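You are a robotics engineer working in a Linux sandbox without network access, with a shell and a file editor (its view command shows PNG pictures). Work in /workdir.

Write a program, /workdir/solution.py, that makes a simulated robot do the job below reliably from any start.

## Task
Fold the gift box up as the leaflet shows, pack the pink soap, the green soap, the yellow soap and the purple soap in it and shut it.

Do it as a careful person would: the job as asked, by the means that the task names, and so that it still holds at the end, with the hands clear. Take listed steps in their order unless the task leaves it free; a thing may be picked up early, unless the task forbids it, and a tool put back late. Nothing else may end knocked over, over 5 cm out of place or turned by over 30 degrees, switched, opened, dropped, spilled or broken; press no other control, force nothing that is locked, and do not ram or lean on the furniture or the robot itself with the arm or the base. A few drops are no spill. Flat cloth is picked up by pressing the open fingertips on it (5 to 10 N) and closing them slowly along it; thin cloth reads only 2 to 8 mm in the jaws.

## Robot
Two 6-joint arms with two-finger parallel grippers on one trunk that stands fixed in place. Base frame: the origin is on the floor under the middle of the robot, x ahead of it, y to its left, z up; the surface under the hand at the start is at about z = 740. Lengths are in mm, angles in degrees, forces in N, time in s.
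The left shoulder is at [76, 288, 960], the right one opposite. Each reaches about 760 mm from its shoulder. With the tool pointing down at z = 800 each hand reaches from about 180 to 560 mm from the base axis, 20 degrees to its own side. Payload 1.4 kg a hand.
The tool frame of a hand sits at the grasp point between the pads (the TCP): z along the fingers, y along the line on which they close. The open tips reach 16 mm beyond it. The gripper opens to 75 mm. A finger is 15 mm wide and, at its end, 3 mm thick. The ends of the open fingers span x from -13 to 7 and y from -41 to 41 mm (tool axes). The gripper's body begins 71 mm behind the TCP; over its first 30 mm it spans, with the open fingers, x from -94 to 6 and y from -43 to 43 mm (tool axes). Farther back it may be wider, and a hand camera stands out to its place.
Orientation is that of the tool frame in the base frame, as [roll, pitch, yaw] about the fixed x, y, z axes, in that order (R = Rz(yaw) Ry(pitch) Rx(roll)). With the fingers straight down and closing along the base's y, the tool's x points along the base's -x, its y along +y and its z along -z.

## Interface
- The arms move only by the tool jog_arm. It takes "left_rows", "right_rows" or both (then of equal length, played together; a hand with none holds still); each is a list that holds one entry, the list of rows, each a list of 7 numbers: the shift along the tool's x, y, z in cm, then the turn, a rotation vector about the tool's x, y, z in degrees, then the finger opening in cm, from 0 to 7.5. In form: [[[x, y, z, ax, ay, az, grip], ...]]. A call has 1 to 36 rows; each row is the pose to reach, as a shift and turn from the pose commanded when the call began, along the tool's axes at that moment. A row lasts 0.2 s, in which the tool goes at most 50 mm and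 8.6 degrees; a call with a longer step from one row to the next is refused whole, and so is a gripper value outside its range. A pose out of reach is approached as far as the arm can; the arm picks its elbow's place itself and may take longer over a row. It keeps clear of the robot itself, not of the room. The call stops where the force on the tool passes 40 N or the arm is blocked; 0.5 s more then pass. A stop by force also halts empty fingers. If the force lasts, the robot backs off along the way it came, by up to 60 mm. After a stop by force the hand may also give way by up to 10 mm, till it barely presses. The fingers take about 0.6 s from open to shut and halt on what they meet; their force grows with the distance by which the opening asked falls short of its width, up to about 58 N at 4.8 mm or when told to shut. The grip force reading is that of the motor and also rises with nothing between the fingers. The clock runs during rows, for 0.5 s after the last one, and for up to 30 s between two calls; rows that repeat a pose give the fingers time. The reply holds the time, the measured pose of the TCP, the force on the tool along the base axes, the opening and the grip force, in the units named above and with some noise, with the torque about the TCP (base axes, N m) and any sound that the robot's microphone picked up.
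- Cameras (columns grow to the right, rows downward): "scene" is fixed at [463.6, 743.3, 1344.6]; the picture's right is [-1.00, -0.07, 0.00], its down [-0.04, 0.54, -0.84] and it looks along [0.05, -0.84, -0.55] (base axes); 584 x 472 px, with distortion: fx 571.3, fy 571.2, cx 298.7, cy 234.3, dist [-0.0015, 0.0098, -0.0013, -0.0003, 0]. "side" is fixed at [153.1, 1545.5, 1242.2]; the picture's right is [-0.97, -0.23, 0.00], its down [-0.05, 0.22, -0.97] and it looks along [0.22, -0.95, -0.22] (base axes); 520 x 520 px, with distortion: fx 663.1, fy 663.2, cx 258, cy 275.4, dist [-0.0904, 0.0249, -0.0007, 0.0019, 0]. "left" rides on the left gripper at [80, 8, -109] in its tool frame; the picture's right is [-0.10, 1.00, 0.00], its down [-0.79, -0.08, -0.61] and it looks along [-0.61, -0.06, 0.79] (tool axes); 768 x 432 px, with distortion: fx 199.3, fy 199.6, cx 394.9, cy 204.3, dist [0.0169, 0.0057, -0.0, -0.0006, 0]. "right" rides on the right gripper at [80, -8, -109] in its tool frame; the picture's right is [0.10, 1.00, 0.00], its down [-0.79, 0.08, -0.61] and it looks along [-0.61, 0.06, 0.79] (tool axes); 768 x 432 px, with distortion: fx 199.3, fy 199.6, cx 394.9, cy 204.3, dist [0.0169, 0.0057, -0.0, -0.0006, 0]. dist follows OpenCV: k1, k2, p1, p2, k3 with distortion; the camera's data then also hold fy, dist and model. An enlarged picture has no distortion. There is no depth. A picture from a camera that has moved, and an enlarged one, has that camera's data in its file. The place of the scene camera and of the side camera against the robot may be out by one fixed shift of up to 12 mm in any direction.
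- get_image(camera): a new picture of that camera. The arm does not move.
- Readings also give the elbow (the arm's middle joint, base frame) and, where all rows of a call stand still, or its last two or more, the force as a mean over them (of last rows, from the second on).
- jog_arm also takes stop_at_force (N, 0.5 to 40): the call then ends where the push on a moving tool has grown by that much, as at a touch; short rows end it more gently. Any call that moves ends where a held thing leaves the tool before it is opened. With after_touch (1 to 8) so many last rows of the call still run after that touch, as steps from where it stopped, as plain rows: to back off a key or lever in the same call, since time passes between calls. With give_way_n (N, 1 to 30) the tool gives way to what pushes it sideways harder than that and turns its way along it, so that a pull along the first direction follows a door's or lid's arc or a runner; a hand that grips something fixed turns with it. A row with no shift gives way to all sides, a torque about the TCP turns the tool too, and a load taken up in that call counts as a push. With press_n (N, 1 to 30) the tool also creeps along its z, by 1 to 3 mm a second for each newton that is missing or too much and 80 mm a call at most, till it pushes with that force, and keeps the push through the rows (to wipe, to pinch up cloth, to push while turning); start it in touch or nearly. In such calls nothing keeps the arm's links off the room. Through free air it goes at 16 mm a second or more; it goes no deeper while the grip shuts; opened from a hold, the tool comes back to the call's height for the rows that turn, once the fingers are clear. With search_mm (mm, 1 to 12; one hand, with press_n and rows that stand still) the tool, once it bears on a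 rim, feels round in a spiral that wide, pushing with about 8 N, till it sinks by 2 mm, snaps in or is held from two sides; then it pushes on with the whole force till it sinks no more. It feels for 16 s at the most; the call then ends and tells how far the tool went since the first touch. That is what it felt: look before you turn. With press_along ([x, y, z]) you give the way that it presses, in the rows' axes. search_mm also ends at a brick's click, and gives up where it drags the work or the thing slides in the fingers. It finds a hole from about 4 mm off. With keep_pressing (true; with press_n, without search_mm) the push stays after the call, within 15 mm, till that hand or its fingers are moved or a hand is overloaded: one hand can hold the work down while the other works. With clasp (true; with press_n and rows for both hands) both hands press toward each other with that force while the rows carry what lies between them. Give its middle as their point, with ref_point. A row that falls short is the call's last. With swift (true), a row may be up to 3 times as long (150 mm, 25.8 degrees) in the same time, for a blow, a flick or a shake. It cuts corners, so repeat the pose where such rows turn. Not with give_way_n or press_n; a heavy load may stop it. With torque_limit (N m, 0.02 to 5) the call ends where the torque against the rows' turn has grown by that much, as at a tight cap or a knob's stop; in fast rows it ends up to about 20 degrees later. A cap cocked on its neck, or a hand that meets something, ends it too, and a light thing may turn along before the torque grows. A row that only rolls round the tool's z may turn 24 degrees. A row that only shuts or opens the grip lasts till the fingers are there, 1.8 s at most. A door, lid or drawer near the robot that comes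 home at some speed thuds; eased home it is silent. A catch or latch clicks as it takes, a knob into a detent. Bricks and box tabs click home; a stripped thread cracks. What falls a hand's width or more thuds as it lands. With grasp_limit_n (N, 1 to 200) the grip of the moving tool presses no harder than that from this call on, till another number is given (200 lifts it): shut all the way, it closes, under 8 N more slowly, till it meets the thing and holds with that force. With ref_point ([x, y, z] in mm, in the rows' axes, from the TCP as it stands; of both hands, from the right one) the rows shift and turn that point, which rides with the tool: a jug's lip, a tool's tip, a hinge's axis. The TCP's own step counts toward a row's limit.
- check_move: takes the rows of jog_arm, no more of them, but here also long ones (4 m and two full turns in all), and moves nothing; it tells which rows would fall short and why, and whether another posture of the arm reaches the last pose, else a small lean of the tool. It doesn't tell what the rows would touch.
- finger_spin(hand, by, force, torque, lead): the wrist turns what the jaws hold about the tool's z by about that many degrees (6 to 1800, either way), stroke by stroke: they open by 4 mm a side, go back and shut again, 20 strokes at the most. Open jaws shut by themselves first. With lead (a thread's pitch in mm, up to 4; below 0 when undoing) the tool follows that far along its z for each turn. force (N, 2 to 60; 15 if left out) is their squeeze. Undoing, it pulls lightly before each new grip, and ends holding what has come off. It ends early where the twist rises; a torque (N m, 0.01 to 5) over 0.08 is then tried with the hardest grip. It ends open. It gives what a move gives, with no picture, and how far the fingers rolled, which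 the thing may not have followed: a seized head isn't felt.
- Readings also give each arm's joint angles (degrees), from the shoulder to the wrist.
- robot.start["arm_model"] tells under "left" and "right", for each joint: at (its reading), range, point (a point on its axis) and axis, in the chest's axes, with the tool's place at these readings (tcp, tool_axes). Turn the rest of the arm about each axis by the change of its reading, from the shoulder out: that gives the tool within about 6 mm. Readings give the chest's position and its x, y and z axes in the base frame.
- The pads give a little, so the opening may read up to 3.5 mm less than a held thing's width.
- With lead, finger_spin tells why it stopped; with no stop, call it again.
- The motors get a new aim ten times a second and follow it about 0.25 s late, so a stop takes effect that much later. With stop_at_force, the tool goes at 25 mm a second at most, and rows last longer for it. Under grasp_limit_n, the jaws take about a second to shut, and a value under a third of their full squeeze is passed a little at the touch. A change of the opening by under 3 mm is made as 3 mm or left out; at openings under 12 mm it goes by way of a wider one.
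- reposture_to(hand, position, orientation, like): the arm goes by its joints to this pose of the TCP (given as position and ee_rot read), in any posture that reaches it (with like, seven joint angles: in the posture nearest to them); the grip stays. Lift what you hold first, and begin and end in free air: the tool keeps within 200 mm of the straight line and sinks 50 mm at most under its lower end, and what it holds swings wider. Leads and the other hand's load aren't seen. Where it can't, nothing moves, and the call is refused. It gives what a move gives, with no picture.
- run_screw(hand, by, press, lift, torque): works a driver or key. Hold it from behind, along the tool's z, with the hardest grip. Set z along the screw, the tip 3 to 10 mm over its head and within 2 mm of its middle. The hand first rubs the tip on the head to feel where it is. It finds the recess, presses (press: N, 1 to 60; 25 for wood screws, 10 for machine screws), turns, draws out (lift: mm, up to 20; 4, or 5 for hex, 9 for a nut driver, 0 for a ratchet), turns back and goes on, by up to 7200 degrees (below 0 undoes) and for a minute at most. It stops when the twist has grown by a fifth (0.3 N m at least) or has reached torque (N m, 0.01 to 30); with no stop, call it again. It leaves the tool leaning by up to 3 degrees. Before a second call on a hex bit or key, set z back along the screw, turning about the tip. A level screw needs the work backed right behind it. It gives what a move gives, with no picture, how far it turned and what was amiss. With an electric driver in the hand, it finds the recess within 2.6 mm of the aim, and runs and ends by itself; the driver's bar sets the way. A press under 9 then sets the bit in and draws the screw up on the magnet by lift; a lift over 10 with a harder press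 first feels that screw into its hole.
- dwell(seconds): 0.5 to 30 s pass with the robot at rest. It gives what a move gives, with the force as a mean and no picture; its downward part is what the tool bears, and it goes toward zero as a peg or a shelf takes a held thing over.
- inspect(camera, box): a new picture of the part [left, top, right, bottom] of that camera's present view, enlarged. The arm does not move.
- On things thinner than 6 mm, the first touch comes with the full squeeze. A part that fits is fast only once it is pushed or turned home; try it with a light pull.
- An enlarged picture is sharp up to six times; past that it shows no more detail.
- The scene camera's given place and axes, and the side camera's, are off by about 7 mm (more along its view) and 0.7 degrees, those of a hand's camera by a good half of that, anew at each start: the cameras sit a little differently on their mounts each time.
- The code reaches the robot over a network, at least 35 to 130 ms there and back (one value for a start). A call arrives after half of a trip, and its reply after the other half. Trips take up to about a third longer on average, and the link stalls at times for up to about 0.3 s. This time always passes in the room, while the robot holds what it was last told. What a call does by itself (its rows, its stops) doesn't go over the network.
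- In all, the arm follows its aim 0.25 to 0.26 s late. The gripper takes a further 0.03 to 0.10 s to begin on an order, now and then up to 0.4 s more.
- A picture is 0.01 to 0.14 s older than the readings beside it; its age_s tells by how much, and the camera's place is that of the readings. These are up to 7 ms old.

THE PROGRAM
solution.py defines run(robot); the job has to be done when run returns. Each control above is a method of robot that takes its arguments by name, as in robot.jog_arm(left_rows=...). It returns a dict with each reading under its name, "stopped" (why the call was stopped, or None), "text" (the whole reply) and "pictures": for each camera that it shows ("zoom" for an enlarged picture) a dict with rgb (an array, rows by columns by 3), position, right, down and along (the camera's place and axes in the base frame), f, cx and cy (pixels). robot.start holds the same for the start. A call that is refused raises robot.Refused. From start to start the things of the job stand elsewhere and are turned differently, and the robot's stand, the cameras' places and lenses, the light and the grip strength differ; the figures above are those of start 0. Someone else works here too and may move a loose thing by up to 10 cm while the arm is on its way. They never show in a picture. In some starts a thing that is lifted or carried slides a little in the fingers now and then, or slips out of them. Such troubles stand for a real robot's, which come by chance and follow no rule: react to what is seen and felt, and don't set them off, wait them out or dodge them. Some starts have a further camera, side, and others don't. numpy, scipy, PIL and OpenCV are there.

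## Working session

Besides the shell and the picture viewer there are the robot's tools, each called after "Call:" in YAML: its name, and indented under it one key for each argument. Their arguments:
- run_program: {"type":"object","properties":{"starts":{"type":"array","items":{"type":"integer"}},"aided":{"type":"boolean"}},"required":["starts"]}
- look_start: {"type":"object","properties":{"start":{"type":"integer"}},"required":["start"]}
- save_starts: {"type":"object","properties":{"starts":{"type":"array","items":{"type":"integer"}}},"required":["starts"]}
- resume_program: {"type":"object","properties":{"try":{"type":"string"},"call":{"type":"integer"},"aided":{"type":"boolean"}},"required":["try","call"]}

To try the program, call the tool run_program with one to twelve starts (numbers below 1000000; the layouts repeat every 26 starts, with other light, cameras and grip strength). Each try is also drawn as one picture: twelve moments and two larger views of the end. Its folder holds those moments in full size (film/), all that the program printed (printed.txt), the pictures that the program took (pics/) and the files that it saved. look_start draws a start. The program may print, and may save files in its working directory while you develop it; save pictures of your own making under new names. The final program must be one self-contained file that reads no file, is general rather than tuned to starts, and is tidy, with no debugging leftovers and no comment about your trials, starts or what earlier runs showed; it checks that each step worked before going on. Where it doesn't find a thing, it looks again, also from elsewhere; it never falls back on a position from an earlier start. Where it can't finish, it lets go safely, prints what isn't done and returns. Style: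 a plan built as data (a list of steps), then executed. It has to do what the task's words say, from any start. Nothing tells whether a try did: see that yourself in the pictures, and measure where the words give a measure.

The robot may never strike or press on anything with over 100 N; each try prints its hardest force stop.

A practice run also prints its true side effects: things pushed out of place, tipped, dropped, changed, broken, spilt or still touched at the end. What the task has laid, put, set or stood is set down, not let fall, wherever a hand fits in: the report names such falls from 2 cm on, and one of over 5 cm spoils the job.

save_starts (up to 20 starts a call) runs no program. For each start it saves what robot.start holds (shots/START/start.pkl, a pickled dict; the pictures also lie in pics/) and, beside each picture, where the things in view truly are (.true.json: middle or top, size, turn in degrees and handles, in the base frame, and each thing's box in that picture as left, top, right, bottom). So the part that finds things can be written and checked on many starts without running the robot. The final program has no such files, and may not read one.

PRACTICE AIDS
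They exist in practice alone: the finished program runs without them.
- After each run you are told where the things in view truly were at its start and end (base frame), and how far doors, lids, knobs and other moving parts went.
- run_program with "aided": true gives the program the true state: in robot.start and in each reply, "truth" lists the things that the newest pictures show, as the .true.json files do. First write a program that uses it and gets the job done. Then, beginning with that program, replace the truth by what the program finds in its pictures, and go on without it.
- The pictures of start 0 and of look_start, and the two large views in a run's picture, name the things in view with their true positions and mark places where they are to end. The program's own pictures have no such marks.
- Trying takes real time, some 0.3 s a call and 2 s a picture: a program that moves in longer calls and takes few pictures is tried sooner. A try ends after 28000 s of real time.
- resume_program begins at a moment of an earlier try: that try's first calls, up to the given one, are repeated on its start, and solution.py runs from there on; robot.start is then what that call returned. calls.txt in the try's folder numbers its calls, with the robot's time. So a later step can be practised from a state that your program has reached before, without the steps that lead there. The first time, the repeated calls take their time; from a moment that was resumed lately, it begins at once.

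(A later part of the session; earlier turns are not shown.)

```bash
cd /workdir && sed -n 400,700p src/h_folding.py; cat src/i_packing.py src/z_plan.py
```

```text
        holder.follow(above(grip, 38))
        lifter.follow(*under[:2])
        lifter.follow_with(holder, [grip, grip.but(force=-20 * UP)], under[2], step=8)
        dev.note('under', lifter, ROLLED)  #D
        lifter.follow(*(raising(*detail, wall) for wall in range(21, 92, 10)), step=8)
        work.wait(2)
        dev.note('up', lifter, ROLLED)  #D
        back = [raising(*detail, wall, off) for wall, off in ((80, 1), (65, 1), (48, 8))]
        lifter.follow(*back, back[-1].shifted(-25 * Y))
        holder.let_go()
        work.box = work.box.bent({'front wall': 50.0, 'wall top': 2.0, 'inner wall': 2.0})


@dataclass(frozen=True)
class Roll(Step):
    """Roll the end of the front wall in over the ears, while the other hand holds a side.

    At the end the roll is squeezed and the hand rocked toward the lid, which drags the
    inner wall down and its tabs into their slots.
    """
    loose = FrontWall.loose

    def __str__(self):
        return 'roll the front wall over the ears'

    def done(self, work):
        hopeful = work.clicks or work.tries[Lock()] < work.tries[self]
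        return hopeful and is_rolled(work.box)

    def righting(self, box, x, closing, tilt):
        """The aims that stand the wall upright and bring its end level, by how curled that is."""
        wall = min(box.angles['front wall'], 70)
        if curl_of(box) < 70:
            near = raising(x, closing, tilt, wall, 12)
            return [near.shifted(-12 * Y), near,
                    *(raising(x, closing, tilt, angle) for angle in np.linspace(wall, 91, 5)),
                    *self.curling(x, closing, tilt)[:3]]
        low = np.clip(48 * cos_sin(wall)[1] - 6, 8, 30)
        return [Aim(vec(x, y, z), leaning(-90, lean, closing, tilt), gap,
                    TIP - Y * cos_sin(closing)[1] * gap / 2, push * Y)
                for y, z, lean, gap, push in (
                    (-122, low + 45, 38, 75, 0), (-122, low, 38, 75, 0), (-104, low, 38, 75, 0),
                    (-88, 30, 38, 75, 2), (-75, 37, 38, 75, 3), (-63, 41, 38, 75, 5),
                    (-63, 41, 38, 45, 5), (-63, 37, 25, 42, 5))]

    def curling(self, x, closing, tilt):
        """The aims that roll the card in with the inner finger, while the outer backs the wall."""
        aims = []
        for curl, lean, spare, push in ((40, 30, 15, 7), (65, 28, 15, 7), (90, 25, 18, 7), (105, 20, 6, 7),
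                                        (120, 15, 0, 7), (135, 10, -3, 7), (150, 5, -3, 0)):
            turn, origin = panel_frame(roll_folds(90, curl), 'inner wall')
            point = origin + turn @ vec(x, -146, -CARD / 2)
            gap = 45 if curl < 80 else (point[1] + 63) / cos_sin(lean)[0]
            tip = TIP + Y * cos_sin(closing)[1] * (gap + max(0, spare)) / 2
            aims.append(Aim(point, leaning(-90, lean, closing, tilt), gap + spare, tip,
                            push * (turn[:, 2] if curl <= 100 else -UP)))
        return aims

    @staticmethod
    def squeezing(x, closing, tilt, lean, press=0.0, torque=0.0):
        """The roll between the fingers, with the hand rocked toward the lid."""
        return Aim(vec(x, -58.3 - 0.18 * lean, 28), leaning(90, lean, closing, tilt),
                   force=-UP * press, torque=-X * torque)

    def options(self, work):
        def aims(*detail):
            first = self.righting(work.box, *detail)
            return [*first[:2], first[-4], first[-3], first[-1], self.curling(*detail)[5],
                    self.squeezing(*detail, 9, 16, 1.5)]

        return front_options(work.box, aims, (0, -25), 0)

    def act(self, work, roller, holder):
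        holder.follow(take_side(work, holder).but(force=-20 * UP))
        roller.follow(*self.righting(work.box, *roller.way.detail), step=8)
        dev.tab('90', roller)  #D
        with suppress(Slip):
            roller.follow(*self.curling(*roller.way.detail)[3:], step=4, grasp_limit_n=25)
        dev.tab('curled', roller)  #D
        shut = False
        for _ in range(6):
            shut = self.squeeze(roller, 0 if shut else 8) and self.rock(work, roller)
            if work.clicks >= 2:
                break
        roller.follow(above(self.squeezing(*roller.way.detail, 0).but(gap=28), 45), grasp_limit_n=200)
        dev.tab('out', roller)  #D
        holder.let_go()
        work.box = work.box.bent({'front wall': 90.0, 'wall top': 80.0, 'inner wall': 99.0})

    def squeeze(self, hand, lean):
        """Shut the roll, with an upward pull that lifts its tabs over the base. Tells if it shut."""
        aims = [self.squeezing(*hand.way.detail, lean * part, -2).shifted(-4 * UP) for part in (1, 0.5, 0, 0, 0)]
        with suppress(Slip):
            hand.follow(aims[0].unloaded().but(gap=26).shifted(Y * lean / 2), step=4)
        with suppress(Slip):
            hand.follow(*aims[1:], grasp_limit_n=200)
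        dev.tab('shut', hand)  #D
        if not 6 < hand.arm.gap < 30:
            raise Setback('the roll is not between the fingers')
        return hand.arm.gap < 12

    def rock(self, work, hand):
        """Rock the squeezed roll toward the lid; then open the fingers and stand them upright."""
        def squeezing(*values):
            return self.squeezing(*hand.way.detail, *values)

        frame = hand.frame
        hand.tie(squeezing(0))
        hand.follow(squeezing(0, 16))
        torque = 0.3 + 0.062 * np.clip(TABLE + RIM - hand.arm.actual().point[2], 12, 30)
        for lean in (6, 9, 12):
            rocked = squeezing(lean, 16, torque)
            hand.follow(rocked, rocked, turn=2)
            dev.tab('rocked %d' % lean, hand)  #D
            if work.clicks >= 2:
                break
        hand.follow(rocked.but(force=ZERO))
        hand.follow(*[rocked.but(force=ZERO, torque=rocked.torque * part, gap=28) for part in (1, 0.7, 0)])
        dev.tab('opened', hand)  #D
        hand.frame = frame
        hand.follow(squeezing(0).but(gap=28))
        return True


@dataclass(frozen=True)
class Lock(Step):
    """Press the roll home; both of its tabs must have clicked into their slots."""
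    loose = Roll.loose

    def __str__(self):
        return 'click the tabs into their slots'

    def done(self, work):
        wanted = 2 if work.tries[self] < 3 else 1
        return work.tries[self] and work.clicks >= wanted and Roll().done(work)

    def options(self, work):
        x = (0, 45, -45)[work.tries[self] % 3] if work.clicks else 0
        tips = [standing(vec(x, -57, RIM), leaning(toward, lean, closing), 26)
                for closing in (0, 180) for toward, lean in ((90, 5), (0, 10), (180, 10), (-90, 10))]
        return [([Way(0, [above(tip, 25), tip], (tip,)) for tip in tips],)] if Roll().done(work) else []

    def act(self, work, hand):
        tip, = hand.way.detail
        hand.press(tip)
        work.wait(1)
        dev.tab('pressed', hand)  #D
        hand.let_go(0)
        work.box = work.box.bent({'wall top': 88.0, 'inner wall': 91.0})


class BackWall(Step):
    """Raise the back wall.

    The hand in front tips the box by its front wall, so that the other can get a
    fingertip under the lid, and then holds it down.
    """
    loose = [[{'back wall': wall, 'lid': lid} for wall in np.arange(1, 62, 6.0) for lid in np.arange(1, 62, 6.0)]]

    def __str__(self):
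        return 'raise the back wall'

    def done(self, work):
        return work.box.angles['back wall'] > 30

    @staticmethod
    def grips(closing, tilt):
        """The front wall held as the box lies, and with the box tipped forward."""
        grip = front_grip(0, closing, tilt)
        pivot, turn = -63 * Y, rot(14 * X)
        return grip, grip.placed(pivot - turn @ pivot + 3 * UP, turn)

    @staticmethod
    def strokes(box, closing, tilt):
        """The aims that go under the lid, and those that raise it, ever nearer to its crease."""
        low = leaning(90, 40, closing, tilt)
        under = [Aim(vec(0, 250, 10), low), Aim(vec(0, 206, 10), low),
                 Aim(vec(0, 203, 16), low, force=UP - Y)]
        up = []
        for wall in np.linspace(14, 86, 7):
            lid = min(9 + wall / 12 + 1.3 * box.angles['lid'], 75)
            out, push = (np.interp(wall + lid, [23, 50, 79, 102], values)
                         for values in ([92, 80, 42, 26], [1.5, 2, 2.5, 3.5]))
            up.append(touching({'back wall': wall, 'lid': lid}, 'lid', (0, 109.6 + out), low, push))
        return under, up

    def options(self, work):
        holds, lifts = [], []
        for detail in TILTS:
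            (grip, tipped), (under, up) = self.grips(*detail), self.strokes(work.box, *detail)
            aims = [grip.but(gap=35).drawn_back(50), grip.but(force=-10 * UP), tipped]
            holds.append(Way(0.2 * abs(detail[1]), aims, detail))
            aims = [above(under[0], 70).shifted(25 * Y), up[3], under[0], up[-1]]
            lifts.append(Way(0.2 * abs(detail[1]), aims, detail))
        return [(holds, lifts)]

    def act(self, work, holder, lifter):
        grip, tipped = self.grips(*holder.way.detail)
        under, up = self.strokes(work.box, *lifter.way.detail)
        holder.grasp(grip)
        holder.follow(tipped)
        lifter.follow(under[0].shifted(25 * Y), *under[:2])
        lifter.follow_with(holder, [grip, grip.but(force=-10 * UP)], under[2], step=8)
        lifter.follow(*up, step=8)
        work.wait(3)
        dev.note('up', lifter, LIDDED)  #D
        lifter.follow(up[-2].unloaded(), up[-3].unloaded(), up[-3].unloaded().shifted(90 * Y), step=10)
        holder.let_go()
        work.box = work.box.bent({'back wall': 45.0, 'lid': 10.0})


class Shut(Step):
    """Bring the lid over, tuck its flap in behind the front wall and press it home.

    The hand in front first holds the box and then pushes on the flap. The hand behind
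    ends with both fingertips on the lid, the rear one holding the box down.
    """
    loose = [[{'back wall': wall, 'lid': lid, 'flap': 86.0 if wall + lid > 160 else 62.0}
              for wall in np.arange(38, 91, 10.0) for lid in np.arange(4, 95, 8.0)]]
    WALL, SPAN = 87, 62.0

    def __str__(self):
        return 'shut the lid'

    def done(self, work):
        return work.box.angles['back wall'] + work.box.angles['lid'] > 175

    def raised(self, slope):
        return {'back wall': self.WALL, 'lid': 180 - self.WALL - slope}

    def tucking(self, closing, tilt):
        """The aim that holds the box, and those that push the flap in as the lid sinks."""
        axes = leaning(-90, 45, closing, tilt)
        pushes = [touching({**self.raised(slope), 'flap': flap}, 'flap', (0, 222.6 + out), axes, push, off)
                  for slope, flap, out, push, off in (
                      (28, 57, 26, 0, 12), (28, 60, 26, 0.5, 0), (28, 80, 26, 3, 0),
                      (27, 103, 27, 5.5, 0), (21, 101, 25, 5.8, 0), (14, 99, 21, 6.5, 0))]
        return Aim(vec(0, -58, RIM + 1), axes, force=2 * Y - 12 * UP), pushes

    def astride(self, closing, tilt, slope, pull, press, push):
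        """Both tips on the lid: the rear one pulls and presses, the other pushes on the lid."""
        turn, origin = panel_frame(self.raised(slope), 'lid')
        tip = TIP + Y * cos_sin(closing)[1] * (self.SPAN / 2 + 1.2)
        return Aim(origin + turn @ vec(0, 118.2, -CARD / 2), leaning(90, slope, closing, tilt),
                   self.SPAN, tip, turn[:, 2] * push - Y * pull - UP * press,
                   np.cross(turn[:, 1] * (self.SPAN + 2.4), turn[:, 2] * push) / 1000)

    def swinging(self, box, closing, tilt):
        """The aims that swing the lid over the box with one tip, and set the other on it."""
        aims = []
        for wall, lid, lean, push, off in (
                (min(45, box.angles['back wall']), 8, 60, 0, 15), (55, 14, 56, 1, 0),
                (70, 24, 48, 1.7, 0), (82, 36, 40, 2, 0), (87, 50, 32, 2.3, 0), (87, 64, 26, 2.5, 0)):
            turn, origin = panel_frame({'back wall': wall, 'lid': lid}, 'lid')
            tip = TIP - Y * cos_sin(closing)[1] * (self.SPAN / 2 + 1.2)
            aims.append(Aim(origin + turn @ vec(0, 120.6 + self.SPAN, -CARD / 2 - off),
                            leaning(90, lean, closing, tilt), self.SPAN, tip, push * turn[:, 2]))
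        return [aims[0].shifted(30 * Y), *aims,
                self.astride(closing, tilt, 28, 0, 3, 2), self.astride(closing, tilt, 28, 0, 9, 1)]

    def options(self, work):
        tucks, swings = [], []
        for detail in TILTS:
            (hold, pushes), aims = self.tucking(*detail), self.swinging(work.box, *detail)
            tucks.append(Way(0.2 * abs(detail[1]), [above(hold, 25), hold, pushes[0], pushes[3]], detail))
            aims = [*aims[:2], aims[4], aims[-1], self.astride(*detail, 0, 0, 4, 7)]
            if abs(detail[1]) <= 10:
                swings.append(Way(0.5 * abs(detail[1]), aims, detail))
        return [(tucks, swings)]

    def act(self, work, tucker, closer):
        def astride(*values):
            return self.astride(*closer.way.detail, *values)

        hold, pushes = self.tucking(*tucker.way.detail)
        tucker.press(hold)
        closer.follow(*self.swinging(work.box, *closer.way.detail), step=8)
        dev.note('swung', closer, LIDDED)  #D
        tucker.follow(hold.unloaded(), hold.unloaded().shifted(vec(0, -35, 2)),
                      pushes[0].shifted(vec(0, -25, -5)), pushes[0])
        for push, slope in zip(pushes[1:], (28, 28, 27, 21, 14)):
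            tucker.follow_with(closer, [astride(slope, 0.6 * push.force[1], 9, 1.5)], push, step=5)
            dev.note('push', tucker, LIDDED)  #D
        away = [pushes[-1].unloaded().shifted(shift) for shift in (vec(0, -4, 1), vec(0, -50, 30))]
        tucker.follow_with(closer, [astride(13, 0, 9, 3)] * 2, *away, step=8)
        dev.note('out', closer, LIDDED)  #D
        closer.follow(astride(6, 0, 6, 5), astride(0, 0, 4, 7), step=4, turn=2)
        work.wait(3)
        dev.note('home', closer, LIDDED)  #D
        closer.let_go(self.SPAN)
        work.box = work.box.bent({'back wall': 88.0, 'lid': 92.0, 'flap': 86.0})


# ---------------------------------------------------------------- the packing

SPOTS = np.mgrid[-44:45:2, -19:26:2].reshape(2, -1).T.astype(float)  # clear of the wings and the flap

# Points on the outside of two fingers that release a soap, from their end.
FINGERS = np.array([(x, side * (RELEASING / 2 + np.interp(back, [0, 30, 75], [2.5, 8, 25])), -back)
                    for back in range(0, 64, 3) for side in (-1, 1)
                    for x in np.linspace(-6 - 0.85 * back, 6, 4)])


@dataclass(frozen=True)
class Pack(Step):
    """Fetch a soap and set it down in the box, on the free spot nearest to its slot."""
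    colour: str
    slot: tuple
    in_turn = True

    def __str__(self):
        return f'pack the {self.colour} soap'

    def done(self, work):
        return self.colour in work.packed

    def prepare(self, work):
        if self.colour not in work.soaps:
            work.find_soap(self.colour)

    def arm(self, work):
        return min(work.arms, key=lambda arm: norm(arm.base - work.soaps[self.colour]))

    def taking(self, work):
        """The best aim at which open fingers stand round the soap, or None."""
        arm, top = self.arm(work), work.soaps[self.colour]
        things = [(*(other - UP * SOAP_HEIGHT / 2), SOAP_RADIUS)
                  for colour, other in work.soaps.items() if colour != self.colour]
        things = np.vstack([np.pad(work.box.points(), ((0, 0), (0, 1))), *things])
        best, best_value = None, -np.inf
        for closing, tilt in itertools.product(range(0, 360, 10), range(-42, 1, 3)):
            aim = Aim(top - UP * (SOAP_HEIGHT - 7), leaning(0, 0, closing, tilt), TAKING)
            spare = min(arm.spare(aim), arm.spare(above(aim, 30)))
            if spare > 0:
                balls = arm.balls(aim)
                high = balls[balls[:, 2] - balls[:, 3] > TABLE + 60]
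                room = min(apart(balls, things) + 6, work.table.clearance(high[:, :3], high[:, 3]).min())
                value = min(spare, room, GOOD) - 0.2 * abs(tilt + 20) + 0.1 * (spare + min(room, 20))
                if room > 0 and value > best_value:
                    best, best_value = aim, value
        return best

    @staticmethod
    def fits(aim, neighbours):
        """Whether the fingers keep clear of the box's walls and of the soaps in it."""
        points = FINGERS @ aim.axes.T + aim.point
        inside, low = points[points[:, 2] < RIM + 3], points[points[:, 2] < CARD + SOAP_HEIGHT + 2]
        return ((abs(inside[:, :2] - [0, 2]) < [83, 50]).all()
                and all(norm(low[:, :2] - place).min() > SOAP_RADIUS + 3 for place in neighbours))

    def options(self, work):
        spots, taking = SPOTS, self.taking(work)
        for place in work.packed.values():
            spots = spots[norm(spots - place) > 2 * SOAP_RADIUS + 6]
        if not taking or not len(spots):
            return []
        spot, ways = spots[norm(spots - self.slot).argmin()], []
        for closing, tilt in itertools.product(range(0, 360, 15), (28, 20, 12, 4)):
            aim = Aim(vec(*spot, CARD + 5), leaning(0, 0, closing, -tilt), HOLDING)
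            askew = abs(tilt - np.degrees(np.arccos(-taking.axes[2, 2])))
            if askew < 24 and self.fits(aim, work.packed.values()):
                ways.append(Way(0.15 * askew, [above(aim, 62), aim.but(gap=RELEASING)], (aim,), self.arm(work)))
        return [(ways,)]

    def fetch(self, work, hand):
        def approach():
            aim = self.taking(work)
            if not aim:
                raise Setback(f'the {self.colour} soap is out of reach')
            return aim, arm.lifted(aim, 75)

        arm = hand.arm
        work.find_soap(self.colour)
        for _ in range(4):
            expected = work.soaps[self.colour]
            aim, over = approach()
            work.travel(arm, over)
            work.find_soap(self.colour)
            if norm(work.soaps[self.colour] - expected) < 12 and self.arm(work) is arm:
                aim = aim.shifted(work.soaps[self.colour] - expected)
                work.move({arm: [above(aim, 24)]})
                work.settle(arm)
                work.move({arm: [aim]})
                dev.soap('round', work, arm, self.colour)  #D
                return work.take_up(arm, aim.but(gap=HOLDING))
        raise Setback(f'the {self.colour} soap does not stay where it is')

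    def act(self, work, hand):
        aim, = hand.placed(hand.way.detail)
        work.set_down(hand.arm, aim)
        dev.soap('set', work, hand.arm, self.colour)  #D
        work.soaps[self.colour] = vec(*aim.point[:2], SOAP_TOP)

    def check(self, work):
        work.look()
        work.find_soap(self.colour)


# ---------------------------------------------------------------- the plan

# The stages come in this order; the steps within one stage may come in any.
PLAN = [
    [Pinch(name, along=0, length=48.2, squeeze=13.5, over=142, rest=74)
     for name in ('left side', 'right side')],
    [Ear(name, over=152, rest=75) for name in ('left front ear', 'right front ear')]
    + [Ear(name, over=165, rest=75) for name in ('left back ear', 'right back ear')],
    [FrontWall()],
    [Roll(), Lock()],
    [Pinch(name, along=180, length=40.3, squeeze=12, over=162, rest=86)
     for name in ('left wing', 'right wing')],
    [Pinch('flap', along=0, length=40.3, squeeze=16.5, over=100, rest=45)],
    [Ear(name, over=160, rest=86) for name in ('left back ear', 'right back ear')],
    [BackWall()],
    [Pack('pink', (-40, -17)), Pack('green', (-16, 23)), Pack('yellow', (16, -17)), Pack('purple', (40, 23))],
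    [Shut()],
]
MOST_SETBACKS = 6


def attempt(work, step, choice):
    """Bring the hands up to the box, make sure that it still lies so, and do the step."""
    planned = work.box
    hands = [Hand(work, arm, way) for arm, way in choice]
    work.park(*(work.arms if len(hands) == 2 else [work.other(hands[0].arm)]))
    step.fetch(work, *hands)
    for hand in hands:
        dev.log('  way', hand.arm.name, [d for d in hand.way.detail if np.isscalar(d)], 'cost', float(hand.way.cost), 'rating', rating(work, hand.arm, hand.way, work.box.pose[None]))  #D
        work.travel(hand.arm, *hand.placed(hand.way.aims[:1]))
    if not work.look(moving_on=False) or work.box.distance(planned) > 20:
        raise Setback('the box is not where it was')
    hands = [Hand(work, arm, way) for arm, way in choice]
    for hand in hands:
        hand.follow(hand.way.aims[0])
        work.settle(hand.arm)
    step.act(work, *hands)
    work.tries[step] += 1
    if len(hands) == 2:
        work.park(*work.arms)
    step.check(work)


def next_move(work, steps, later):
    """One of the steps and how to do it, or else a slide toward a place where one can be done."""
    if steps[0].in_turn:
        steps, later = steps[:1], steps[1:] + later
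    for step in steps:
        step.prepare(work)
        least = DOABLE + 2 * min(work.setbacks[step], 2)
        if choice := best_ways(work, step, work.box.pose, least):
            return step, choice
    for step in later:
        step.prepare(work)
    turning = max(work.box.angles['left side'], work.box.angles['right side']) > 55
    for least in (GOOD, FAIR, DOABLE + 0.3):
        if leg := first_leg(work, steps, later, Slide(turning), least):
            arm, way, poses = leg
            return Slide(turning, poses), [(arm, way)]
    for step in steps:
        if choice := best_ways(work, step, work.box.pose, 0.5):
            return step, choice
    raise Setback('there is no good place for the box')


def complete(work, stage, next_stage=()):
    """Work at a stage until the pictures show all its steps done."""
    for _ in range(15 * len(stage)):
        steps = [step for step in stage if not step.done(work)]
        if not steps:
            return
        step = steps[0]
        if work.tries[step] >= step.most_tries or work.setbacks[step] >= MOST_SETBACKS:
            break
        try:
            step, choice = next_move(work, steps, list(next_stage))
            dev.step(work, step)  #D
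            attempt(work, step, choice)
        except Setback as setback:
            dev.log('SETBACK', setback)  #D
            work.setbacks[step if step in stage else steps[0]] += 1
            work.withdraw()
            step.check(work)
    raise Stuck(f'it did not work to {step}')


def run(robot):
    dev.take(robot.start.get('truth'))  #D
    work, left = Workplace(robot), list(PLAN)
    try:
        work.get_ready()
        while left:
            dev.mark(work, len(PLAN) - len(left))  #D
            complete(work, *left[:2])
            left.pop(0)
    except (Stuck, Setback, robot.Refused) as trouble:
        dev.log('STUCK', trouble)  #D
        print(f'Stopped: {trouble}. Not done: ' + ', '.join(str(step) for stage in left for step in stage))
    work.withdraw()
```

```bash
cd /workdir && cat src/d_vision.py src/e_soaps.py src/e_table.py; ls dev tmp runs | head -150
```

```text
# ---------------------------------------------------------------- seeing the box

EVERY_EDGE = np.ones(len(EDGE_PANEL), bool)
CORNERS = np.vstack(OUTLINES)
CORNER_PANEL = np.repeat(np.arange(len(NAMES)), [len(outline) for outline in OUTLINES])
CORNER_STARTS = np.cumsum([len(outline) for outline in OUTLINES])[:-1]
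COARSE, FINE = (30, 20, 12, 8, 5, 3, 2), (10, 7, 5, 3, 2)  # how far off edges are sought, in turn
SHRINK = 3  # silhouettes are compared in pictures this much smaller


def camera_pose(picture):
    u, _, v = np.linalg.svd(np.stack([picture[key] for key in ('right', 'down', 'along')], 1))
    return vec(*picture['position']), u @ v


def sample(image, pixels, outside=0):
    grid = np.asarray(pixels, np.float32)
    values = cv2.remap(image, grid.reshape(-1, 1, 2) if grid.ndim == 2 else grid, None,
                       cv2.INTER_LINEAR, borderValue=outside)
    return values.reshape(grid.shape[:-1] + image.shape[2:])


class Camera:
    """A pinhole camera at a place in the base frame."""

    def __init__(self, picture, eye, axes):
        self.eye, self.axes = eye, axes
        self.focal = picture['f']
        self.centre = vec(picture['cx'], picture['cy'])
        self.size = vec(*picture['rgb'].shape[1::-1])

    def depth(self, points):
        return (points - self.eye) @ self.axes[:, 2]

    def pixels(self, points):
        local = (points - self.eye) @ self.axes
        flat = local[..., :2] / np.maximum(local[..., 2:], 10)
        return np.clip(flat * self.focal + self.centre, -9000, 9000)

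    def covers(self, points):
        pixels = self.pixels(points)
        return (self.depth(points) > 20) & ((pixels > 2) & (pixels < self.size - 3)).all(-1)

    def sees(self, points, balls):
        """Which points lie in the picture and behind none of the balls."""
        rays, middles = points - self.eye, balls[:, :3] - self.eye
        along = rays / norm(rays)[:, None] @ middles.T
        behind = (along > 0) & (norm(middles) ** 2 - along ** 2 < (balls[:, 3] + 5) ** 2)
        behind &= (norm(middles) > 1.5 * balls[:, 3]) & (along < norm(rays)[:, None])
        return self.covers(points) & ~behind.any(1)

    def on_level(self, pixels, height):
        """Where the rays through some pixels meet a level plane."""
        rays = (pixels - self.centre) / self.focal @ self.axes[:, :2].T + self.axes[:, 2]
        return self.eye + rays * (height - self.eye[2]) / np.minimum(rays[..., 2:], -1e-3)


class View(Camera):
    """An enlarged picture with the robot masked out.

    slack is by how many mm and degrees its camera may lie off the given place.
    """

    def __init__(self, picture, eye, axes, balls, slack):
        super().__init__(picture, eye, axes)
        self.slack = np.repeat(slack, 3)
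        self.rgb = cv2.GaussianBlur(picture['rgb'].astype(np.float32), (0, 0), 0.7)
        self.clear = (picture['rgb'].max(2) > 0).astype(np.float32)
        self.mask_out(balls)
        red, green, blue = np.moveaxis(self.rgb, 2, 0)
        glare = np.clip((red - 232) / 16, 0, 1) * np.clip((blue - green + 6) / 5, 0, 1)
        red = red + glare * np.maximum(1.22 * green - red, 0)
        level = cv2.blur(cv2.dilate(red, np.ones((9, 9), np.uint8)), (5, 5)) + 25
        self.shades = np.dstack([np.maximum((red - green) / level, -0.06), red / level,
                                 cv2.erode(self.clear, np.ones((3, 3), np.uint8))])
        pink = (red - green - np.maximum(green - blue, 0)) / (red + 25)
        self.pink = cv2.resize(np.clip((pink - 0.06) / 0.06, -1, 1) * self.clear, None,
                               fx=1 / SHRINK, fy=1 / SHRINK, interpolation=cv2.INTER_AREA)

    def mask_out(self, balls):
        turn = np.radians(np.arange(0, 360, 30))[:, None]
        for *middle, radius in balls:
            ray = middle - self.eye
            if norm(ray) > 1.5 * radius and self.depth(vec(*middle)) > -radius / 2:
                x, y, _ = tool_axes(ray, self.axes @ vec(0.8, 0.6, 0)).T
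                rim = self.pixels(middle + (1.1 * radius + 3) * (np.cos(turn) * x + np.sin(turn) * y))
                cv2.fillConvexPoly(self.clear, cv2.convexHull(rim.astype(np.int32)), 0)

    def silhouette(self, panels):
        axes, origins = panels
        corners = np.einsum('nij,nj->ni', axes[CORNER_PANEL], CORNERS) + origins[CORNER_PANEL]
        pixels = np.rint(((self.pixels(corners) + 0.5) / SHRINK - 0.5) * 8).astype(np.int32)
        mask = np.zeros(self.pink.shape, np.uint8)
        for outline in np.split(pixels, CORNER_STARTS):
            cv2.fillPoly(mask, [outline], 1, shift=3)
        return mask

    def overlap(self, panels):
        """The pink less the other area within the box's outline, in units of 150 square mm."""
        pixel = SHRINK * (self.eye[2] - TABLE) / max(0.5, -self.axes[2, 2]) / self.focal
        return self.pink[self.silhouette(panels) > 0].sum() * pixel ** 2 / 150

    def hidden(self, panels, points, own):
        axes, origins = panels
        eye = np.einsum('kji,kj->ki', axes, self.eye - origins)[:, None]
        rays = (points - self.eye) @ axes
        part = (np.sign(eye[..., 2]) * CARD / 2 - eye[..., 2]) / (rays[..., 2] + 1e-9)
        panel = np.arange(len(NAMES))[:, None]
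        covers = panel_at(eye + rays * part[..., None]) == panel
        before = (part > 0) & (part < 1 - 2.5 / norm(points - self.eye))
        return (covers & before & (panel != own)).any(0)

    def edges(self, panels, chosen, reach, steps):
        """Look for the chosen edges of the box within `reach` mm of where they should be.

        For each edge point in sight this gives its index, its place, the direction across it,
        the pixels per mm there, and how far off and how clearly an edge shows.
        """
        axes, origins = panels
        height = ((self.eye - origins) * axes[:, :, 2]).sum(1)
        face = np.sign(height)
        crease = EDGE_NEIGHBOUR >= 0
        index = np.flatnonzero(chosen & (~crease | (face[EDGE_PANEL] < face[EDGE_NEIGHBOUR])))
        panel = EDGE_PANEL[index]
        flat = EDGE_POINT[index] + EDGE_OUT[index] * crease[index, None] * 0.8
        flat[:, 2] = face[panel] * CARD / 2
        points = np.einsum('nij,nj->ni', axes[panel], flat) + origins[panel]
        out = np.einsum('nij,nj->ni', axes[panel], EDGE_OUT[index])
        across = np.cross(points - self.eye, np.cross(axes[panel, :, 2], out))
        across *= (np.sign((across * out).sum(1)) / norm(across))[:, None]
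        pixels, normals = self.pixels(points), across @ self.axes[:, :2] / self.focal
        scale = 1 / (np.maximum(self.depth(points), 1) * norm(normals) + 1e-9)
        normals /= norm(normals)[:, None] + 1e-9
        keep = self.covers(points) & (abs(height[panel]) > 0.12 * norm(points - self.eye))
        if keep.any():
            keep[keep] = sample(self.clear, pixels[keep]) > 0.99
            keep[keep] = ~self.hidden(panels, points[keep], panel[keep])
        if reach > 7 and keep.any():
            beyond = pixels[keep, None] + (normals * scale[:, None])[keep, None] * [[6], [reach]]
            keep[keep] = ~sample(self.silhouette(panels), beyond / SHRINK).any(1)
        if not keep.any():
            return None
        pixels, normals, scale = pixels[keep, None], normals[keep, None], scale[keep]
        span = np.maximum(reach * scale, 1.5)[:, None]
        places = np.linspace(-1, 1, 2 * steps + 1)
        half = np.maximum(1.0, span / steps)
        inner, outer = (sample(self.shades, pixels + normals * (span * places + d)[..., None])
                        for d in (-half, half))
        fall = inner - outer
        strength = np.maximum(fall[..., 0], 0.35 * abs(fall[..., 1]))
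        strength *= (inner[..., 0] > 0.06) & (np.minimum(inner[..., 2], outer[..., 2]) > 0.99)
        best = (strength * (1 - 0.15 * places ** 2)).argmax(1)
        clarity = np.minimum(strength[np.arange(len(best)), best] / 0.11, 1)
        return index[keep], points[keep], across[keep], scale, places[best] * span[:, 0] / scale, clarity


def likeness(box, views, chosen=EVERY_EDGE):
    """How well the pictures bear a box out, by its outline and by the chosen edges."""
    panels, total = box.panels(), 0.0
    for view in views:
        total += view.overlap(panels)
        found = view.edges(panels, chosen, 1.6, 2) if chosen.any() else None
        if found:
            total += (found[-1] - 0.4).sum()
    return total


def support(box, views):
    """For each panel, how many of its edge points should be in sight and how many show."""
    due, shown = np.zeros((2, len(NAMES)))
    for view in views:
        found = view.edges(box.panels(), EVERY_EDGE, 1.6, 3)
        if found:
            np.add.at(due, EDGE_PANEL[found[0]], 1)
            np.add.at(shown, EDGE_PANEL[found[0]], found[-1] > 0.55)
    return due, shown


def climbed(value, start, scale):
    """The nearest maximum of a function of three numbers, by steps that begin at their scale."""
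    moves = np.vstack([np.diag(scale), -np.diag(scale)])
    best, step = value(start), 1.0
    while step > 0.1:
        values = [value(start + move * step) for move in moves]
        if max(values) > best:
            start, best = start + moves[np.argmax(values)] * step, max(values)
        else:
            step /= 2
    return start


def slid(box, views):
    """Slide and turn a box until its outline covers the most pink."""
    def value(pose):
        moved = Box(pose, box.angles)
        return likeness(moved, views, ~EVERY_EDGE) - 0.1 * moved.distance(box)

    return Box(climbed(value, box.pose, [24, 24, 9.6]), box.angles)


def swivel(view, box):
    """Turn the camera of a view until the box's outline covers the most pink."""
    axes, panels = view.axes, box.panels()

    def value(turn):
        view.axes = axes @ rot(turn)
        return view.pink[view.silhouette(panels) > 0].sum() - 3 * norm(turn)

    view.axes = axes @ rot(climbed(value, ZERO, [3, 3, 3]))


def searched(angles, views):
    """The likeliest places of a box anywhere on the table."""
    boxes = [Box(vec(*pose), angles) for pose in itertools.product(
        range(260, 720, 65), range(-150, 450, 65), range(-180, 180, 30))]
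    boxes.sort(key=lambda box: -likeness(box, views, ~EVERY_EDGE))
    boxes = [slid(box, views) for box in boxes[:10]]
    return sorted(boxes, key=lambda box: -likeness(box, views, ~EVERY_EDGE))


def edges_of(names):
    """The edges that move with any of these creases."""
    return MOVED_BY[:, [INDEX[name] for name in names]].any(1)[EDGE_PANEL]


def refined(box, views, reaches, pose_slack=30.0, chosen=EVERY_EDGE):
    """Fit the box, and each camera within its slack, to the edges in the pictures.

    Creases that have never been folded stay flat. The cameras are moved in place.
    Also gives the information matrix of the last camera.
    """
    count = 3 + len(NAMES)
    slack = np.concatenate([[pose_slack] * 3, [5 if box.angles[name] else 1e-6 for name in NAMES],
                            *(view.slack for view in views)])
    total = np.zeros(len(slack))
    for reach in reaches:
        axes, origins = panels = box.panels()
        hinge_axes = np.einsum('kij,kj->ki', axes, CREASE_AXES) * np.pi / 180
        hinges = np.einsum('kij,kj->ki', axes, CREASE_POINTS) + origins
        rows, misses, noises = [np.zeros((0, len(slack)))], [[]], [[]]
        for k, view in enumerate(views):
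            found = view.edges(panels, chosen, reach, 14)
            if found:
                index, points, across, scale, miss, _ = (part[found[-1] > 0.5] for part in found)
                row = np.zeros((len(index), len(slack)))
                row[:, :2] = across[:, :2]
                row[:, 2] = np.cross(points - origins[0], across)[:, 2] * np.pi / 180
                swing = np.cross(hinge_axes, points[:, None] - hinges)
                row[:, 3:count] = (swing * across[:, None]).sum(2) * MOVED_BY[EDGE_PANEL[index]]
                row[:, count + 6 * k:][:, :6] = -np.c_[
                    across, np.cross(points - view.eye, across) * np.pi / 180]
                rows.append(row)
                misses.append(miss)
                noises.append(np.hypot(0.4 / scale, 0.2 + reach / 8))
        rows, misses, noises = map(np.concatenate, (rows, misses, noises))
        change = np.zeros(len(slack))
        for width in (4, 2.5, 2):
            weights = 1 / (1 + ((misses - rows @ change) / noises / width) ** 2) ** 2 / noises ** 2 / 4
            information = rows.T @ (rows * weights[:, None])
            change = np.linalg.solve(information + np.diag(slack ** -2.0),
                                     rows.T @ (weights * misses) - total / slack ** 2)
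        total += change
        box = Box(box.pose + change[:3], {name: box.angles[name] and box.angles[name] + turn
                                          for name, turn in zip(NAMES, change[3:])})
        for view, shift in zip(views, change[count:].reshape(-1, 6)):
            view.eye, view.axes = view.eye + shift[:3], rot(shift[3:]) @ view.axes
    return box, information[-6:, -6:]


def any_angle(name):
    """All the folds that one crease may have."""
    return [{name: angle} for angle in np.arange(1, 131, 3.0)]


def swept(box, views, folds):
    """Try some folds in turn. Also tells by how much the best beats all unlike it."""
    names, angles = list(folds[0]), np.array([list(fold.values()) for fold in folds])
    values = np.array([likeness(box.bent(fold), views, edges_of(names)) for fold in folds])
    values -= np.minimum(abs(angles - [box.angles[name] for name in names]).max(1) / 12, 3)
    best = values.argmax()
    return box.bent(folds[best]), values[best] - values[abs(angles - angles[best]).max(1) > 14].max()


def tracked(box, views, loose):
    """Fit the box anew, with one out of each loose list of folds. Also tells if the fit is sure."""
    steady = ~edges_of([name for folds in loose for name in folds[0]])
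    cameras = [(view.eye, view.axes) for view in views]
    for start, reaches in ((box, FINE), (slid(box, views), COARSE)):
        for view, camera in zip(views, cameras):
            view.eye, view.axes = camera
        found, _ = refined(start, views, reaches, chosen=steady)
        leads = []
        for folds in loose:
            found, lead = swept(found, views, folds)
            leads.append(lead)
        found, _ = refined(found, views, FINE[1:])
        due, shown = support(found, views)
        dev.fit = '%d %.2f %s' % (due.sum(), shown.sum() / max(1, due.sum()), np.round(leads).astype(int))  #D
        if shown.sum() > max(60, 0.55 * due.sum()):
            return found, min(leads, default=9) > 5
    return box, False


# ---------------------------------------------------------------- seeing the soaps

SOAP_RADIUS, SOAP_HEIGHT = 19.0, 20.0
SOAP_TOP = TABLE + SOAP_HEIGHT + 3.5  # lying on the tray or in the box
HOLDING, RELEASING, TAKING = 25.0, 48.0, 58.0  # finger openings for a soap
HUES = {'pink': 352, 'green': 153, 'yellow': 44, 'purple': 273}


def square(middle, reach, step):
    """A level grid of points round a place, at the height of the soaps' tops."""
    x, y = np.mgrid[-reach:reach + 1:step, -reach:reach + 1:step]
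    return np.dstack([x + middle[0], y + middle[1], np.full(x.shape, SOAP_TOP)])


def ring_mean(image, radius, width, waves=0):
    """The mean of an image on a ring round each point, weighted by so many waves along it."""
    x, y = np.mgrid[-22:23, -22:23]
    ring = np.exp(-((np.hypot(x, y) - radius) / width) ** 2 / 2)
    return signal.fftconvolve(image, ring / ring.sum() * np.exp(-1j * waves * np.arctan2(y, x)), 'same')


def soaps_in(view, middle, reach):
    """The soaps that a view shows round a place, known by their round tops and their flowers."""
    points = square(middle, reach, 1)
    rgb = sample(view.rgb, view.pixels(points))
    shades = np.log(rgb + 25)
    white = shades.min(2)
    spread = ring_mean(white ** 2, 9.5, 1.5) - ring_mean(white, 9.5, 1.5) ** 2
    flower = 2 * abs(ring_mean(white, 9.5, 1.5, 5)) ** 2 / (spread.real + 0.002)
    along_x, along_y = np.gradient(shades, axis=(0, 1))
    slopes = ((along_x + 1j * along_y) ** 2).sum(2)
    score = flower + ring_mean(slopes / (abs(slopes) + 0.001), SOAP_RADIUS - 0.5, 0.8, 2).real
    peaks = np.argwhere((score > 0.75) & (score == ndimage.maximum_filter(score, 41)))
    found = {}
    for peak in sorted(map(tuple, peaks), key=score.__getitem__):
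        rim = abs(norm(points - points[peak]) - 16) < 1
        hue, saturation, _ = cv2.cvtColor(np.median(rgb[rim], 0)[None, None], cv2.COLOR_RGB2HSV)[0, 0]
        colour = min(HUES, key=lambda name: abs(wrapped(HUES[name] - hue)))
        dev.peak(points[peak], score[peak], flower[peak], hue, saturation)  #D
        if saturation > 0.2 and abs(wrapped(HUES[colour] - hue)) < 28:
            found[colour] = points[peak]
    return found


# ---------------------------------------------------------------- the table

CELL = 6.0
MAP_CORNER = vec(100, -560, TABLE)
MAP = MAP_CORNER + CELL * np.dstack([*np.mgrid[:150, :220], np.zeros((150, 220))])


def cell_of(points):
    """Indices of the map's cells, and of their layers if heights are given."""
    count = points.shape[-1]
    index = np.rint((points - MAP_CORNER[:count]) / CELL).astype(int)
    return tuple(np.moveaxis(np.clip(index, 0, [149, 219, 69][:count]), -1, 0))


class Table:
    """Where the mat is bare, where it ends and how high other things on it may stand."""

    def __init__(self, views, box):
        seen, green, bright = np.zeros((3, *MAP.shape[:2]))
        for view in views:
            pixels = view.pixels(MAP)
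            shown = view.covers(MAP) & (sample(view.clear, pixels) > 0.99)
            shown &= view.eye[2] - TABLE > 0.35 * norm(MAP - view.eye)
            red, middle, blue = np.moveaxis(sample(view.rgb, pixels), 2, 0)
            mat = shown & (middle > 1.2 * red + 2) & (middle > blue)
            if mat.any():
                seen += shown
                green += mat
                bright += shown & (red > 1.15 * np.median(middle[mat]))
        under = np.zeros(seen.shape, bool)
        under[cell_of(box.points()[:, :2])] = True
        under = ndimage.binary_dilation(under, iterations=3)
        bare = ndimage.binary_opening(green > 0.3 * seen)
        patches, _ = ndimage.label(bare | under)
        bare &= patches == np.median(patches[under])
        top = np.zeros(seen.shape, np.uint8)
        cv2.fillConvexPoly(top, cv2.convexHull(cv2.findNonZero(bare.astype(np.uint8))), 1)
        self.inland = CELL * (ndimage.distance_transform_edt(top)
                              - ndimage.distance_transform_edt(1 - top)) + 12
        before = (np.cumsum(top, axis=0) < 3) & top.any(0) & (MAP[..., 0] > TRUNK - 12)
        taken = ndimage.binary_opening(~(bare | under | before), border_value=1)
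        tall = ndimage.binary_closing(taken & (bright > 0.4 * seen), iterations=2)
        self.height = taken * (24 + 2 * CELL * ndimage.distance_transform_edt(tall))
        self.room = CELL * ndimage.distance_transform_edt(
            CELL * np.arange(70) >= self.height[..., None]).astype(np.float32)

    def footing(self, points):
        """How far some points lie within the table's edge."""
        return self.inland[cell_of(points[..., :2])]

    def clearance(self, points, radius=0):
        """How far some balls stay from everything on the table but the box."""
        return self.room[cell_of(points)] - radius
dev:
box.py
e1.py
e10.py
e11.py
e2.py
e3.py
e4.py
e5.py
e6.py
e7.py
e8.py
e9.py
flatfit.py
head.py
kin.py
lib0.py
mo.py
mock.py
ops.py
prim.py
probe.py
shut4.py
tail.py
tru.py
two.py
x1.py
x2.py

runs:
003_start11
004_start22
005_start22
006_start22
007_start22
008_start22
009_start22
010_start22
011_start22
012_start22
013_start22
014_start22
015_start22
015_start9
016_start22
017_start22
018_start22
019_start22
020_start22
021_start22
022_start22
023_start22
024_start22
025_start22
026_start22
027_start22
028_start22
029_start22
030_start22
031_start22
032_start22
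033_start22
034_start22
035_start22
036_start22
037_start22
038_start22
039_start22
040_start22
041_start22
042_start22
043_start22
044_start22
045_start22
046_start22
047_start22
048_start22
049_start22
050_start22
051_start22
052_start22
053_start22
054_start22
055_start22
056_start22
057_start22
058_start22
059_start22
060_start0
060_start1
060_start11
060_start16
060_start24
060_start7
061_start0
061_start1
061_start11
061_start16
061_start22
061_start9
062_start22
063_start9
064_start0
065_start24
065_start26
065_start27
065_start31
065_start35
065_start37
065_start39
065_start42
065_start43
065_start48
066_start24
066_start26
066_start35
066_start39
066_start43
066_start48

tmp:
a.png
b.png
b1.py
c.png
c24.py
c25.py
cal.pkl
cal.py
cal2.py
cal3.py
e1.py
e2.py
e3.py
e4.py
e5.py
ea.py
ed.py
fing.py
fr.py
geo.py
h.py
h2.py
h3.py
k.py
lagmap.py
m0.txt
m1.txt
m11.py
map.py
```

```bash
cd /workdir && cat build.py lg; cat dev/head.py 2>/dev/null | head -220; cat dev/tail.py | head -100
```

```text
#!/usr/bin/env python3
"""build.py final | build.py [-x dev/exp.py] [run mark]"""
import sys,glob,re,pickle,zlib,base64
a=sys.argv[1:];src=''.join(open(f).read() for f in sorted(glob.glob('/workdir/src/*.py')))
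if a==['final']:
    out=''.join(l for l in src.splitlines(True) if not l.rstrip().endswith('#D'))
else:
    exp=''
    if a[:1]==['-x']: exp=open(a[1]).read();a=a[2:]
    res='RES=None\n'
    if a:
        raws=[]
        for run,mark in zip(a[::2],a[1::2]):
            d=(glob.glob('/workdir/runs/'+run) or glob.glob('/workdir/runs/'+run+'*'))[0];raw=open(f'{d}/mark_{mark}.pkl','rb').read();clock=pickle.loads(zlib.decompress(raw))['clock']
            raws.append(base64.b85encode(raw));print(d,[l.strip() for l in open(d+'/calls.txt') if abs(float(l.split()[1])-clock)<.25])
        res='RES=%r\n'%raws
    out=open('/workdir/dev/head.py').read()+res+src+open('/workdir/dev/tail.py').read()+exp
open('/workdir/solution.py','w').write(out)
#!/bin/bash
# lg RUN START FROM [N]
sed -n "/$3/,\$p" /workdir/runs/$1_start$2/log.txt | grep -v "stops so far\|settled" | sed 's/np.float64//g; s/array(\[\], dtype=float64)//; s/array//; s/look \[\([0-9]*\), [0-9, ]*\]/look \1/; s/  */ /g' | cut -c1-${W:-190} | head -${4:-30}
import pickle, time as _time, zlib, base64, builtins, numpy as np
SH={'front wall':'front','wall top':'top','inner wall':'inner','back wall':'back','right side':'s+','left side':'s-','right front ear':'fe+','left front ear':'fe-','right back ear':'be+','left back ear':'be-','right wing':'w+','left wing':'w-','lid':'lid','flap':'flap'}
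class Dev:
    def __init__(s): s.f=open('log.txt','w');s.truth=[];s.n=0;s.clock=0;s.t0=_time.time();s.A={};s.P=None;s.tilt=0;s.fit=None;s.fresh=set();s.cheat=False
    def log(s,*a):
        with np.printoptions(suppress=True,precision=1,linewidth=250):
            s.f.write('%4.0f '%s.clock+' '.join('%.1f'%x if isinstance(x,float) else str(x) for x in a)+'\n');s.f.flush()
    def truth_pose(s): return np.zeros(3) if s.P is None else s.P
    def take(s,truth):
        TN={'lid flap':'flap','right lid wing':'right wing','left lid wing':'left wing'}
        for t in truth or []:
            if 'now' in t and t['name'].startswith('gift'): n=TN.get(t['name'][9:],t['name'][9:]);s.A[n]=t['now'];s.fresh.add(n)
            if t['name']=='gift box': s.P=np.array([*t['centre'][:2],t['yaw']]);s.tilt=t['tilt'];s.fresh.add('P')
        if truth: s.truth=truth
    def reply(s,body,r):
        s.clock=r['clock'];s.fresh=set();s.take(r.get('truth'))
        for ln in r['text'].split('\n'):
            if not ln.startswith(('clock','left_','right_','stops so far','chest','left joints','right joints','truth')): s.log('    TEXT',ln)
        with open('hist.pkl','ab') as f: pickle.dump(dict(r={k:v for k,v in r.items() if k!='pictures'},arms=[dict(command=a.command,joints=a.joints,heading=a.heading,aim=dict(a.aim.__dict__),actual=dict(a.actual().__dict__)) for a in body.arms]),f)
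    def view(s,job,view,arm,pic,balls):
        import cv2
        s.n+=1;view.number=s.n
        pickle.dump(dict(name=arm.name if arm else 'scene',pic={**pic,'rgb':cv2.imencode('.jpg',pic['rgb'],[cv2.IMWRITE_JPEG_QUALITY,98,cv2.IMWRITE_JPEG_SAMPLING_FACTOR,0x111111])[1]},eye=view.eye,axes=view.axes,balls=balls,slack=view.slack[[0,3]],clock=s.clock),open('v%03d.pkl'%s.n,'wb'))
    def angles(s,A,only=None): return ' '.join('%s=%.0f'%(SH[n],a) for n,a in A.items() if n in SH and (n in only if only is not None else abs(a)>1.5))
    def looked(s,job,box,sure,views,loose):
        err='';loose=[n for f in loose for n in f[0]]
        if s.P is not None:
            s.take(job.robot.dwell(seconds=.5).get('truth'));s.clock+=0
            d=box.pose-s.P;d[2]=(d[2]+180)%360-180
            err='err %s '%d.round(1)+' '.join('%s:%.0f'%(SH[n],s.A[n]) for n in SH if n in s.fresh and abs(s.A[n]-box.angles[n])>3.5)
        s.log('  look' if sure else '  UNSURE',[getattr(v,'number',0) for v in views],s.fit,box.pose,s.angles(box.angles,loose),err)
        with open('looks.pkl','ab') as f: pickle.dump(dict(n=[getattr(v,'number',0) for v in views],before=(job.box.pose,job.box.angles),after=(box.pose,box.angles),loose=loose,sure=sure,P=s.P,A={n:a for n,a in s.A.items() if n in s.fresh},clock=s.clock),f)
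    def note(s,tag,hand,only=()):
        a=hand.arm;o,B=hand.frame;x=a.actual();f=lambda v:'[%.0f %.0f %.0f]'%tuple(B.T@v)
        s.log('    '+tag,a.name[0],'lag',f(a.aim.point-x.point),'F',f(a.push),'g %.1f'%a.gap,'tip',f(x.tcp+x.axes@TIP-o),'z',f(x.axes[:,2]*57.3),s.angles({n:v for n,v in s.A.items() if n in s.fresh},only),'tilt %s'%s.tilt if s.tilt else '')
    def tab(s,tag,h):
        A=s.A
        if 'inner wall' in A:
            R,o=panel_frame(A,'inner wall');tag+=' %.1f %.1f %.1f tab %.1f %.1f'%(A['front wall'],A['wall top'],A['inner wall'],*(o+R@vec(0,-166.5,0))[1:])
        s.note(tag,h,())
    def peak(s,*a): pass
    def true_soaps(s): return np.array([t['centre']+[t['tilt']] for t in s.truth if t['name']=='soap']).reshape(-1,4)
    def spotted(s,job,found):
        if found: s.log('    spotted',*['%s %s'%(c[:2],job.packed[c].round() if c in job.packed else p[:2].round()) for c,p in found.items()])
    def soap(s,tag,job,arm,colour=None):
        x=arm.actual(TIP);T=s.true_soaps();o=''
        if len(T) and s.P is not None:
            T=T-np.r_[s.P[:2]-job.box.pose[:2],0,0];t=T[norm(T[:,:2]-x.point[:2]).argmin()];o='soap-tip %s z %.0f tilt %.0f'%((t[:2]-x.point[:2]).round(),t[2],t[3])
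        s.log('    '+tag,'lag',arm.aim.point-x.point,'z %.1f'%x.point[2],'F',arm.push.round(),'g %.1f'%arm.gap,'tilt %.0f'%np.degrees(np.arccos(-x.axes[2,2])),o)
    def save(s,n,x): pickle.dump(x,open(n+'.pkl','wb'))
    def mark(s,job,name): marker(job,name)
    def step(s,job,step): s.log('==',step if type(step).__name__!='Slide' else 'slide to %s'%step.poses[-1].round(),job.box.pose,'real %.0f'%(_time.time()-s.t0))
ROLLED=('front wall','wall top','inner wall','left side','right side','left front ear','right front ear');LIDDED=('back wall','lid','flap','left wing','right wing')
dev=Dev()


def freeze(x):
    if type(x).__name__ in('Arm','Aim','Box','Table','Workplace','Soap'): return ('OBJ',type(x).__name__,{k:freeze(v) for k,v in x.__dict__.items() if k not in('robot','room','tries','setbacks')})
    if type(x) in(list,): return [freeze(v) for v in x]
    if type(x) is dict: return {k:freeze(v) for k,v in x.items()}
    return x
def thaw(x):
    if type(x) is tuple and len(x)==3 and isinstance(x[0],str) and x[0]=='OBJ':
        o=object.__new__(globals()[x[1]]);o.__dict__.update({k:thaw(v) for k,v in x[2].items()})
        if x[1]=='Table': o.room=CELL*ndimage.distance_transform_edt(CELL*np.arange(70)>=o.height[...,None]).astype(np.float32)
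        if x[1]=='Workplace': o.tries,o.setbacks=Counter(),Counter()
        return o
    if type(x) is list: return [thaw(v) for v in x]
    if type(x) is dict: return {k:thaw(v) for k,v in x.items()}
    return x
def marker(work,name):
    work.wait(.5);dev.log('MARK',name,dev.angles(work.box.angles))
    open(f'mark_{name}.pkl','wb').write(zlib.compress(pickle.dumps(dict(clock=dev.clock,work=freeze(work),stage=name,P=dev.P,A=dev.A))))
if RES:
    _run=run;_mark=marker;FULL=PLAN
    def marker(work,name):
        if name>RES['stage']: g=work.__dict__.pop('get_ready',None);_mark(work,name)
    def run(robot):
        global RES,PLAN
        RES=min((pickle.loads(zlib.decompress(base64.b85decode(r))) for r in RES),key=lambda r:norm(r['work'][2]['arms'][0][2]['reading'][0]-robot.start['left_position'])+norm(r['work'][2]['arms'][1][2]['reading'][0]-robot.start['right_position'])+abs(r['clock']-robot.start['clock']))
        PLAN=[[]]*RES['stage']+PLAN[RES['stage']:];dev.P,dev.A=RES['P'],RES['A']
        def init(self,robot): self.__dict__.update(thaw(RES['work']).__dict__);self.robot=robot;self.get_ready=lambda:None
        Workplace.__init__=init;_run(robot)
```

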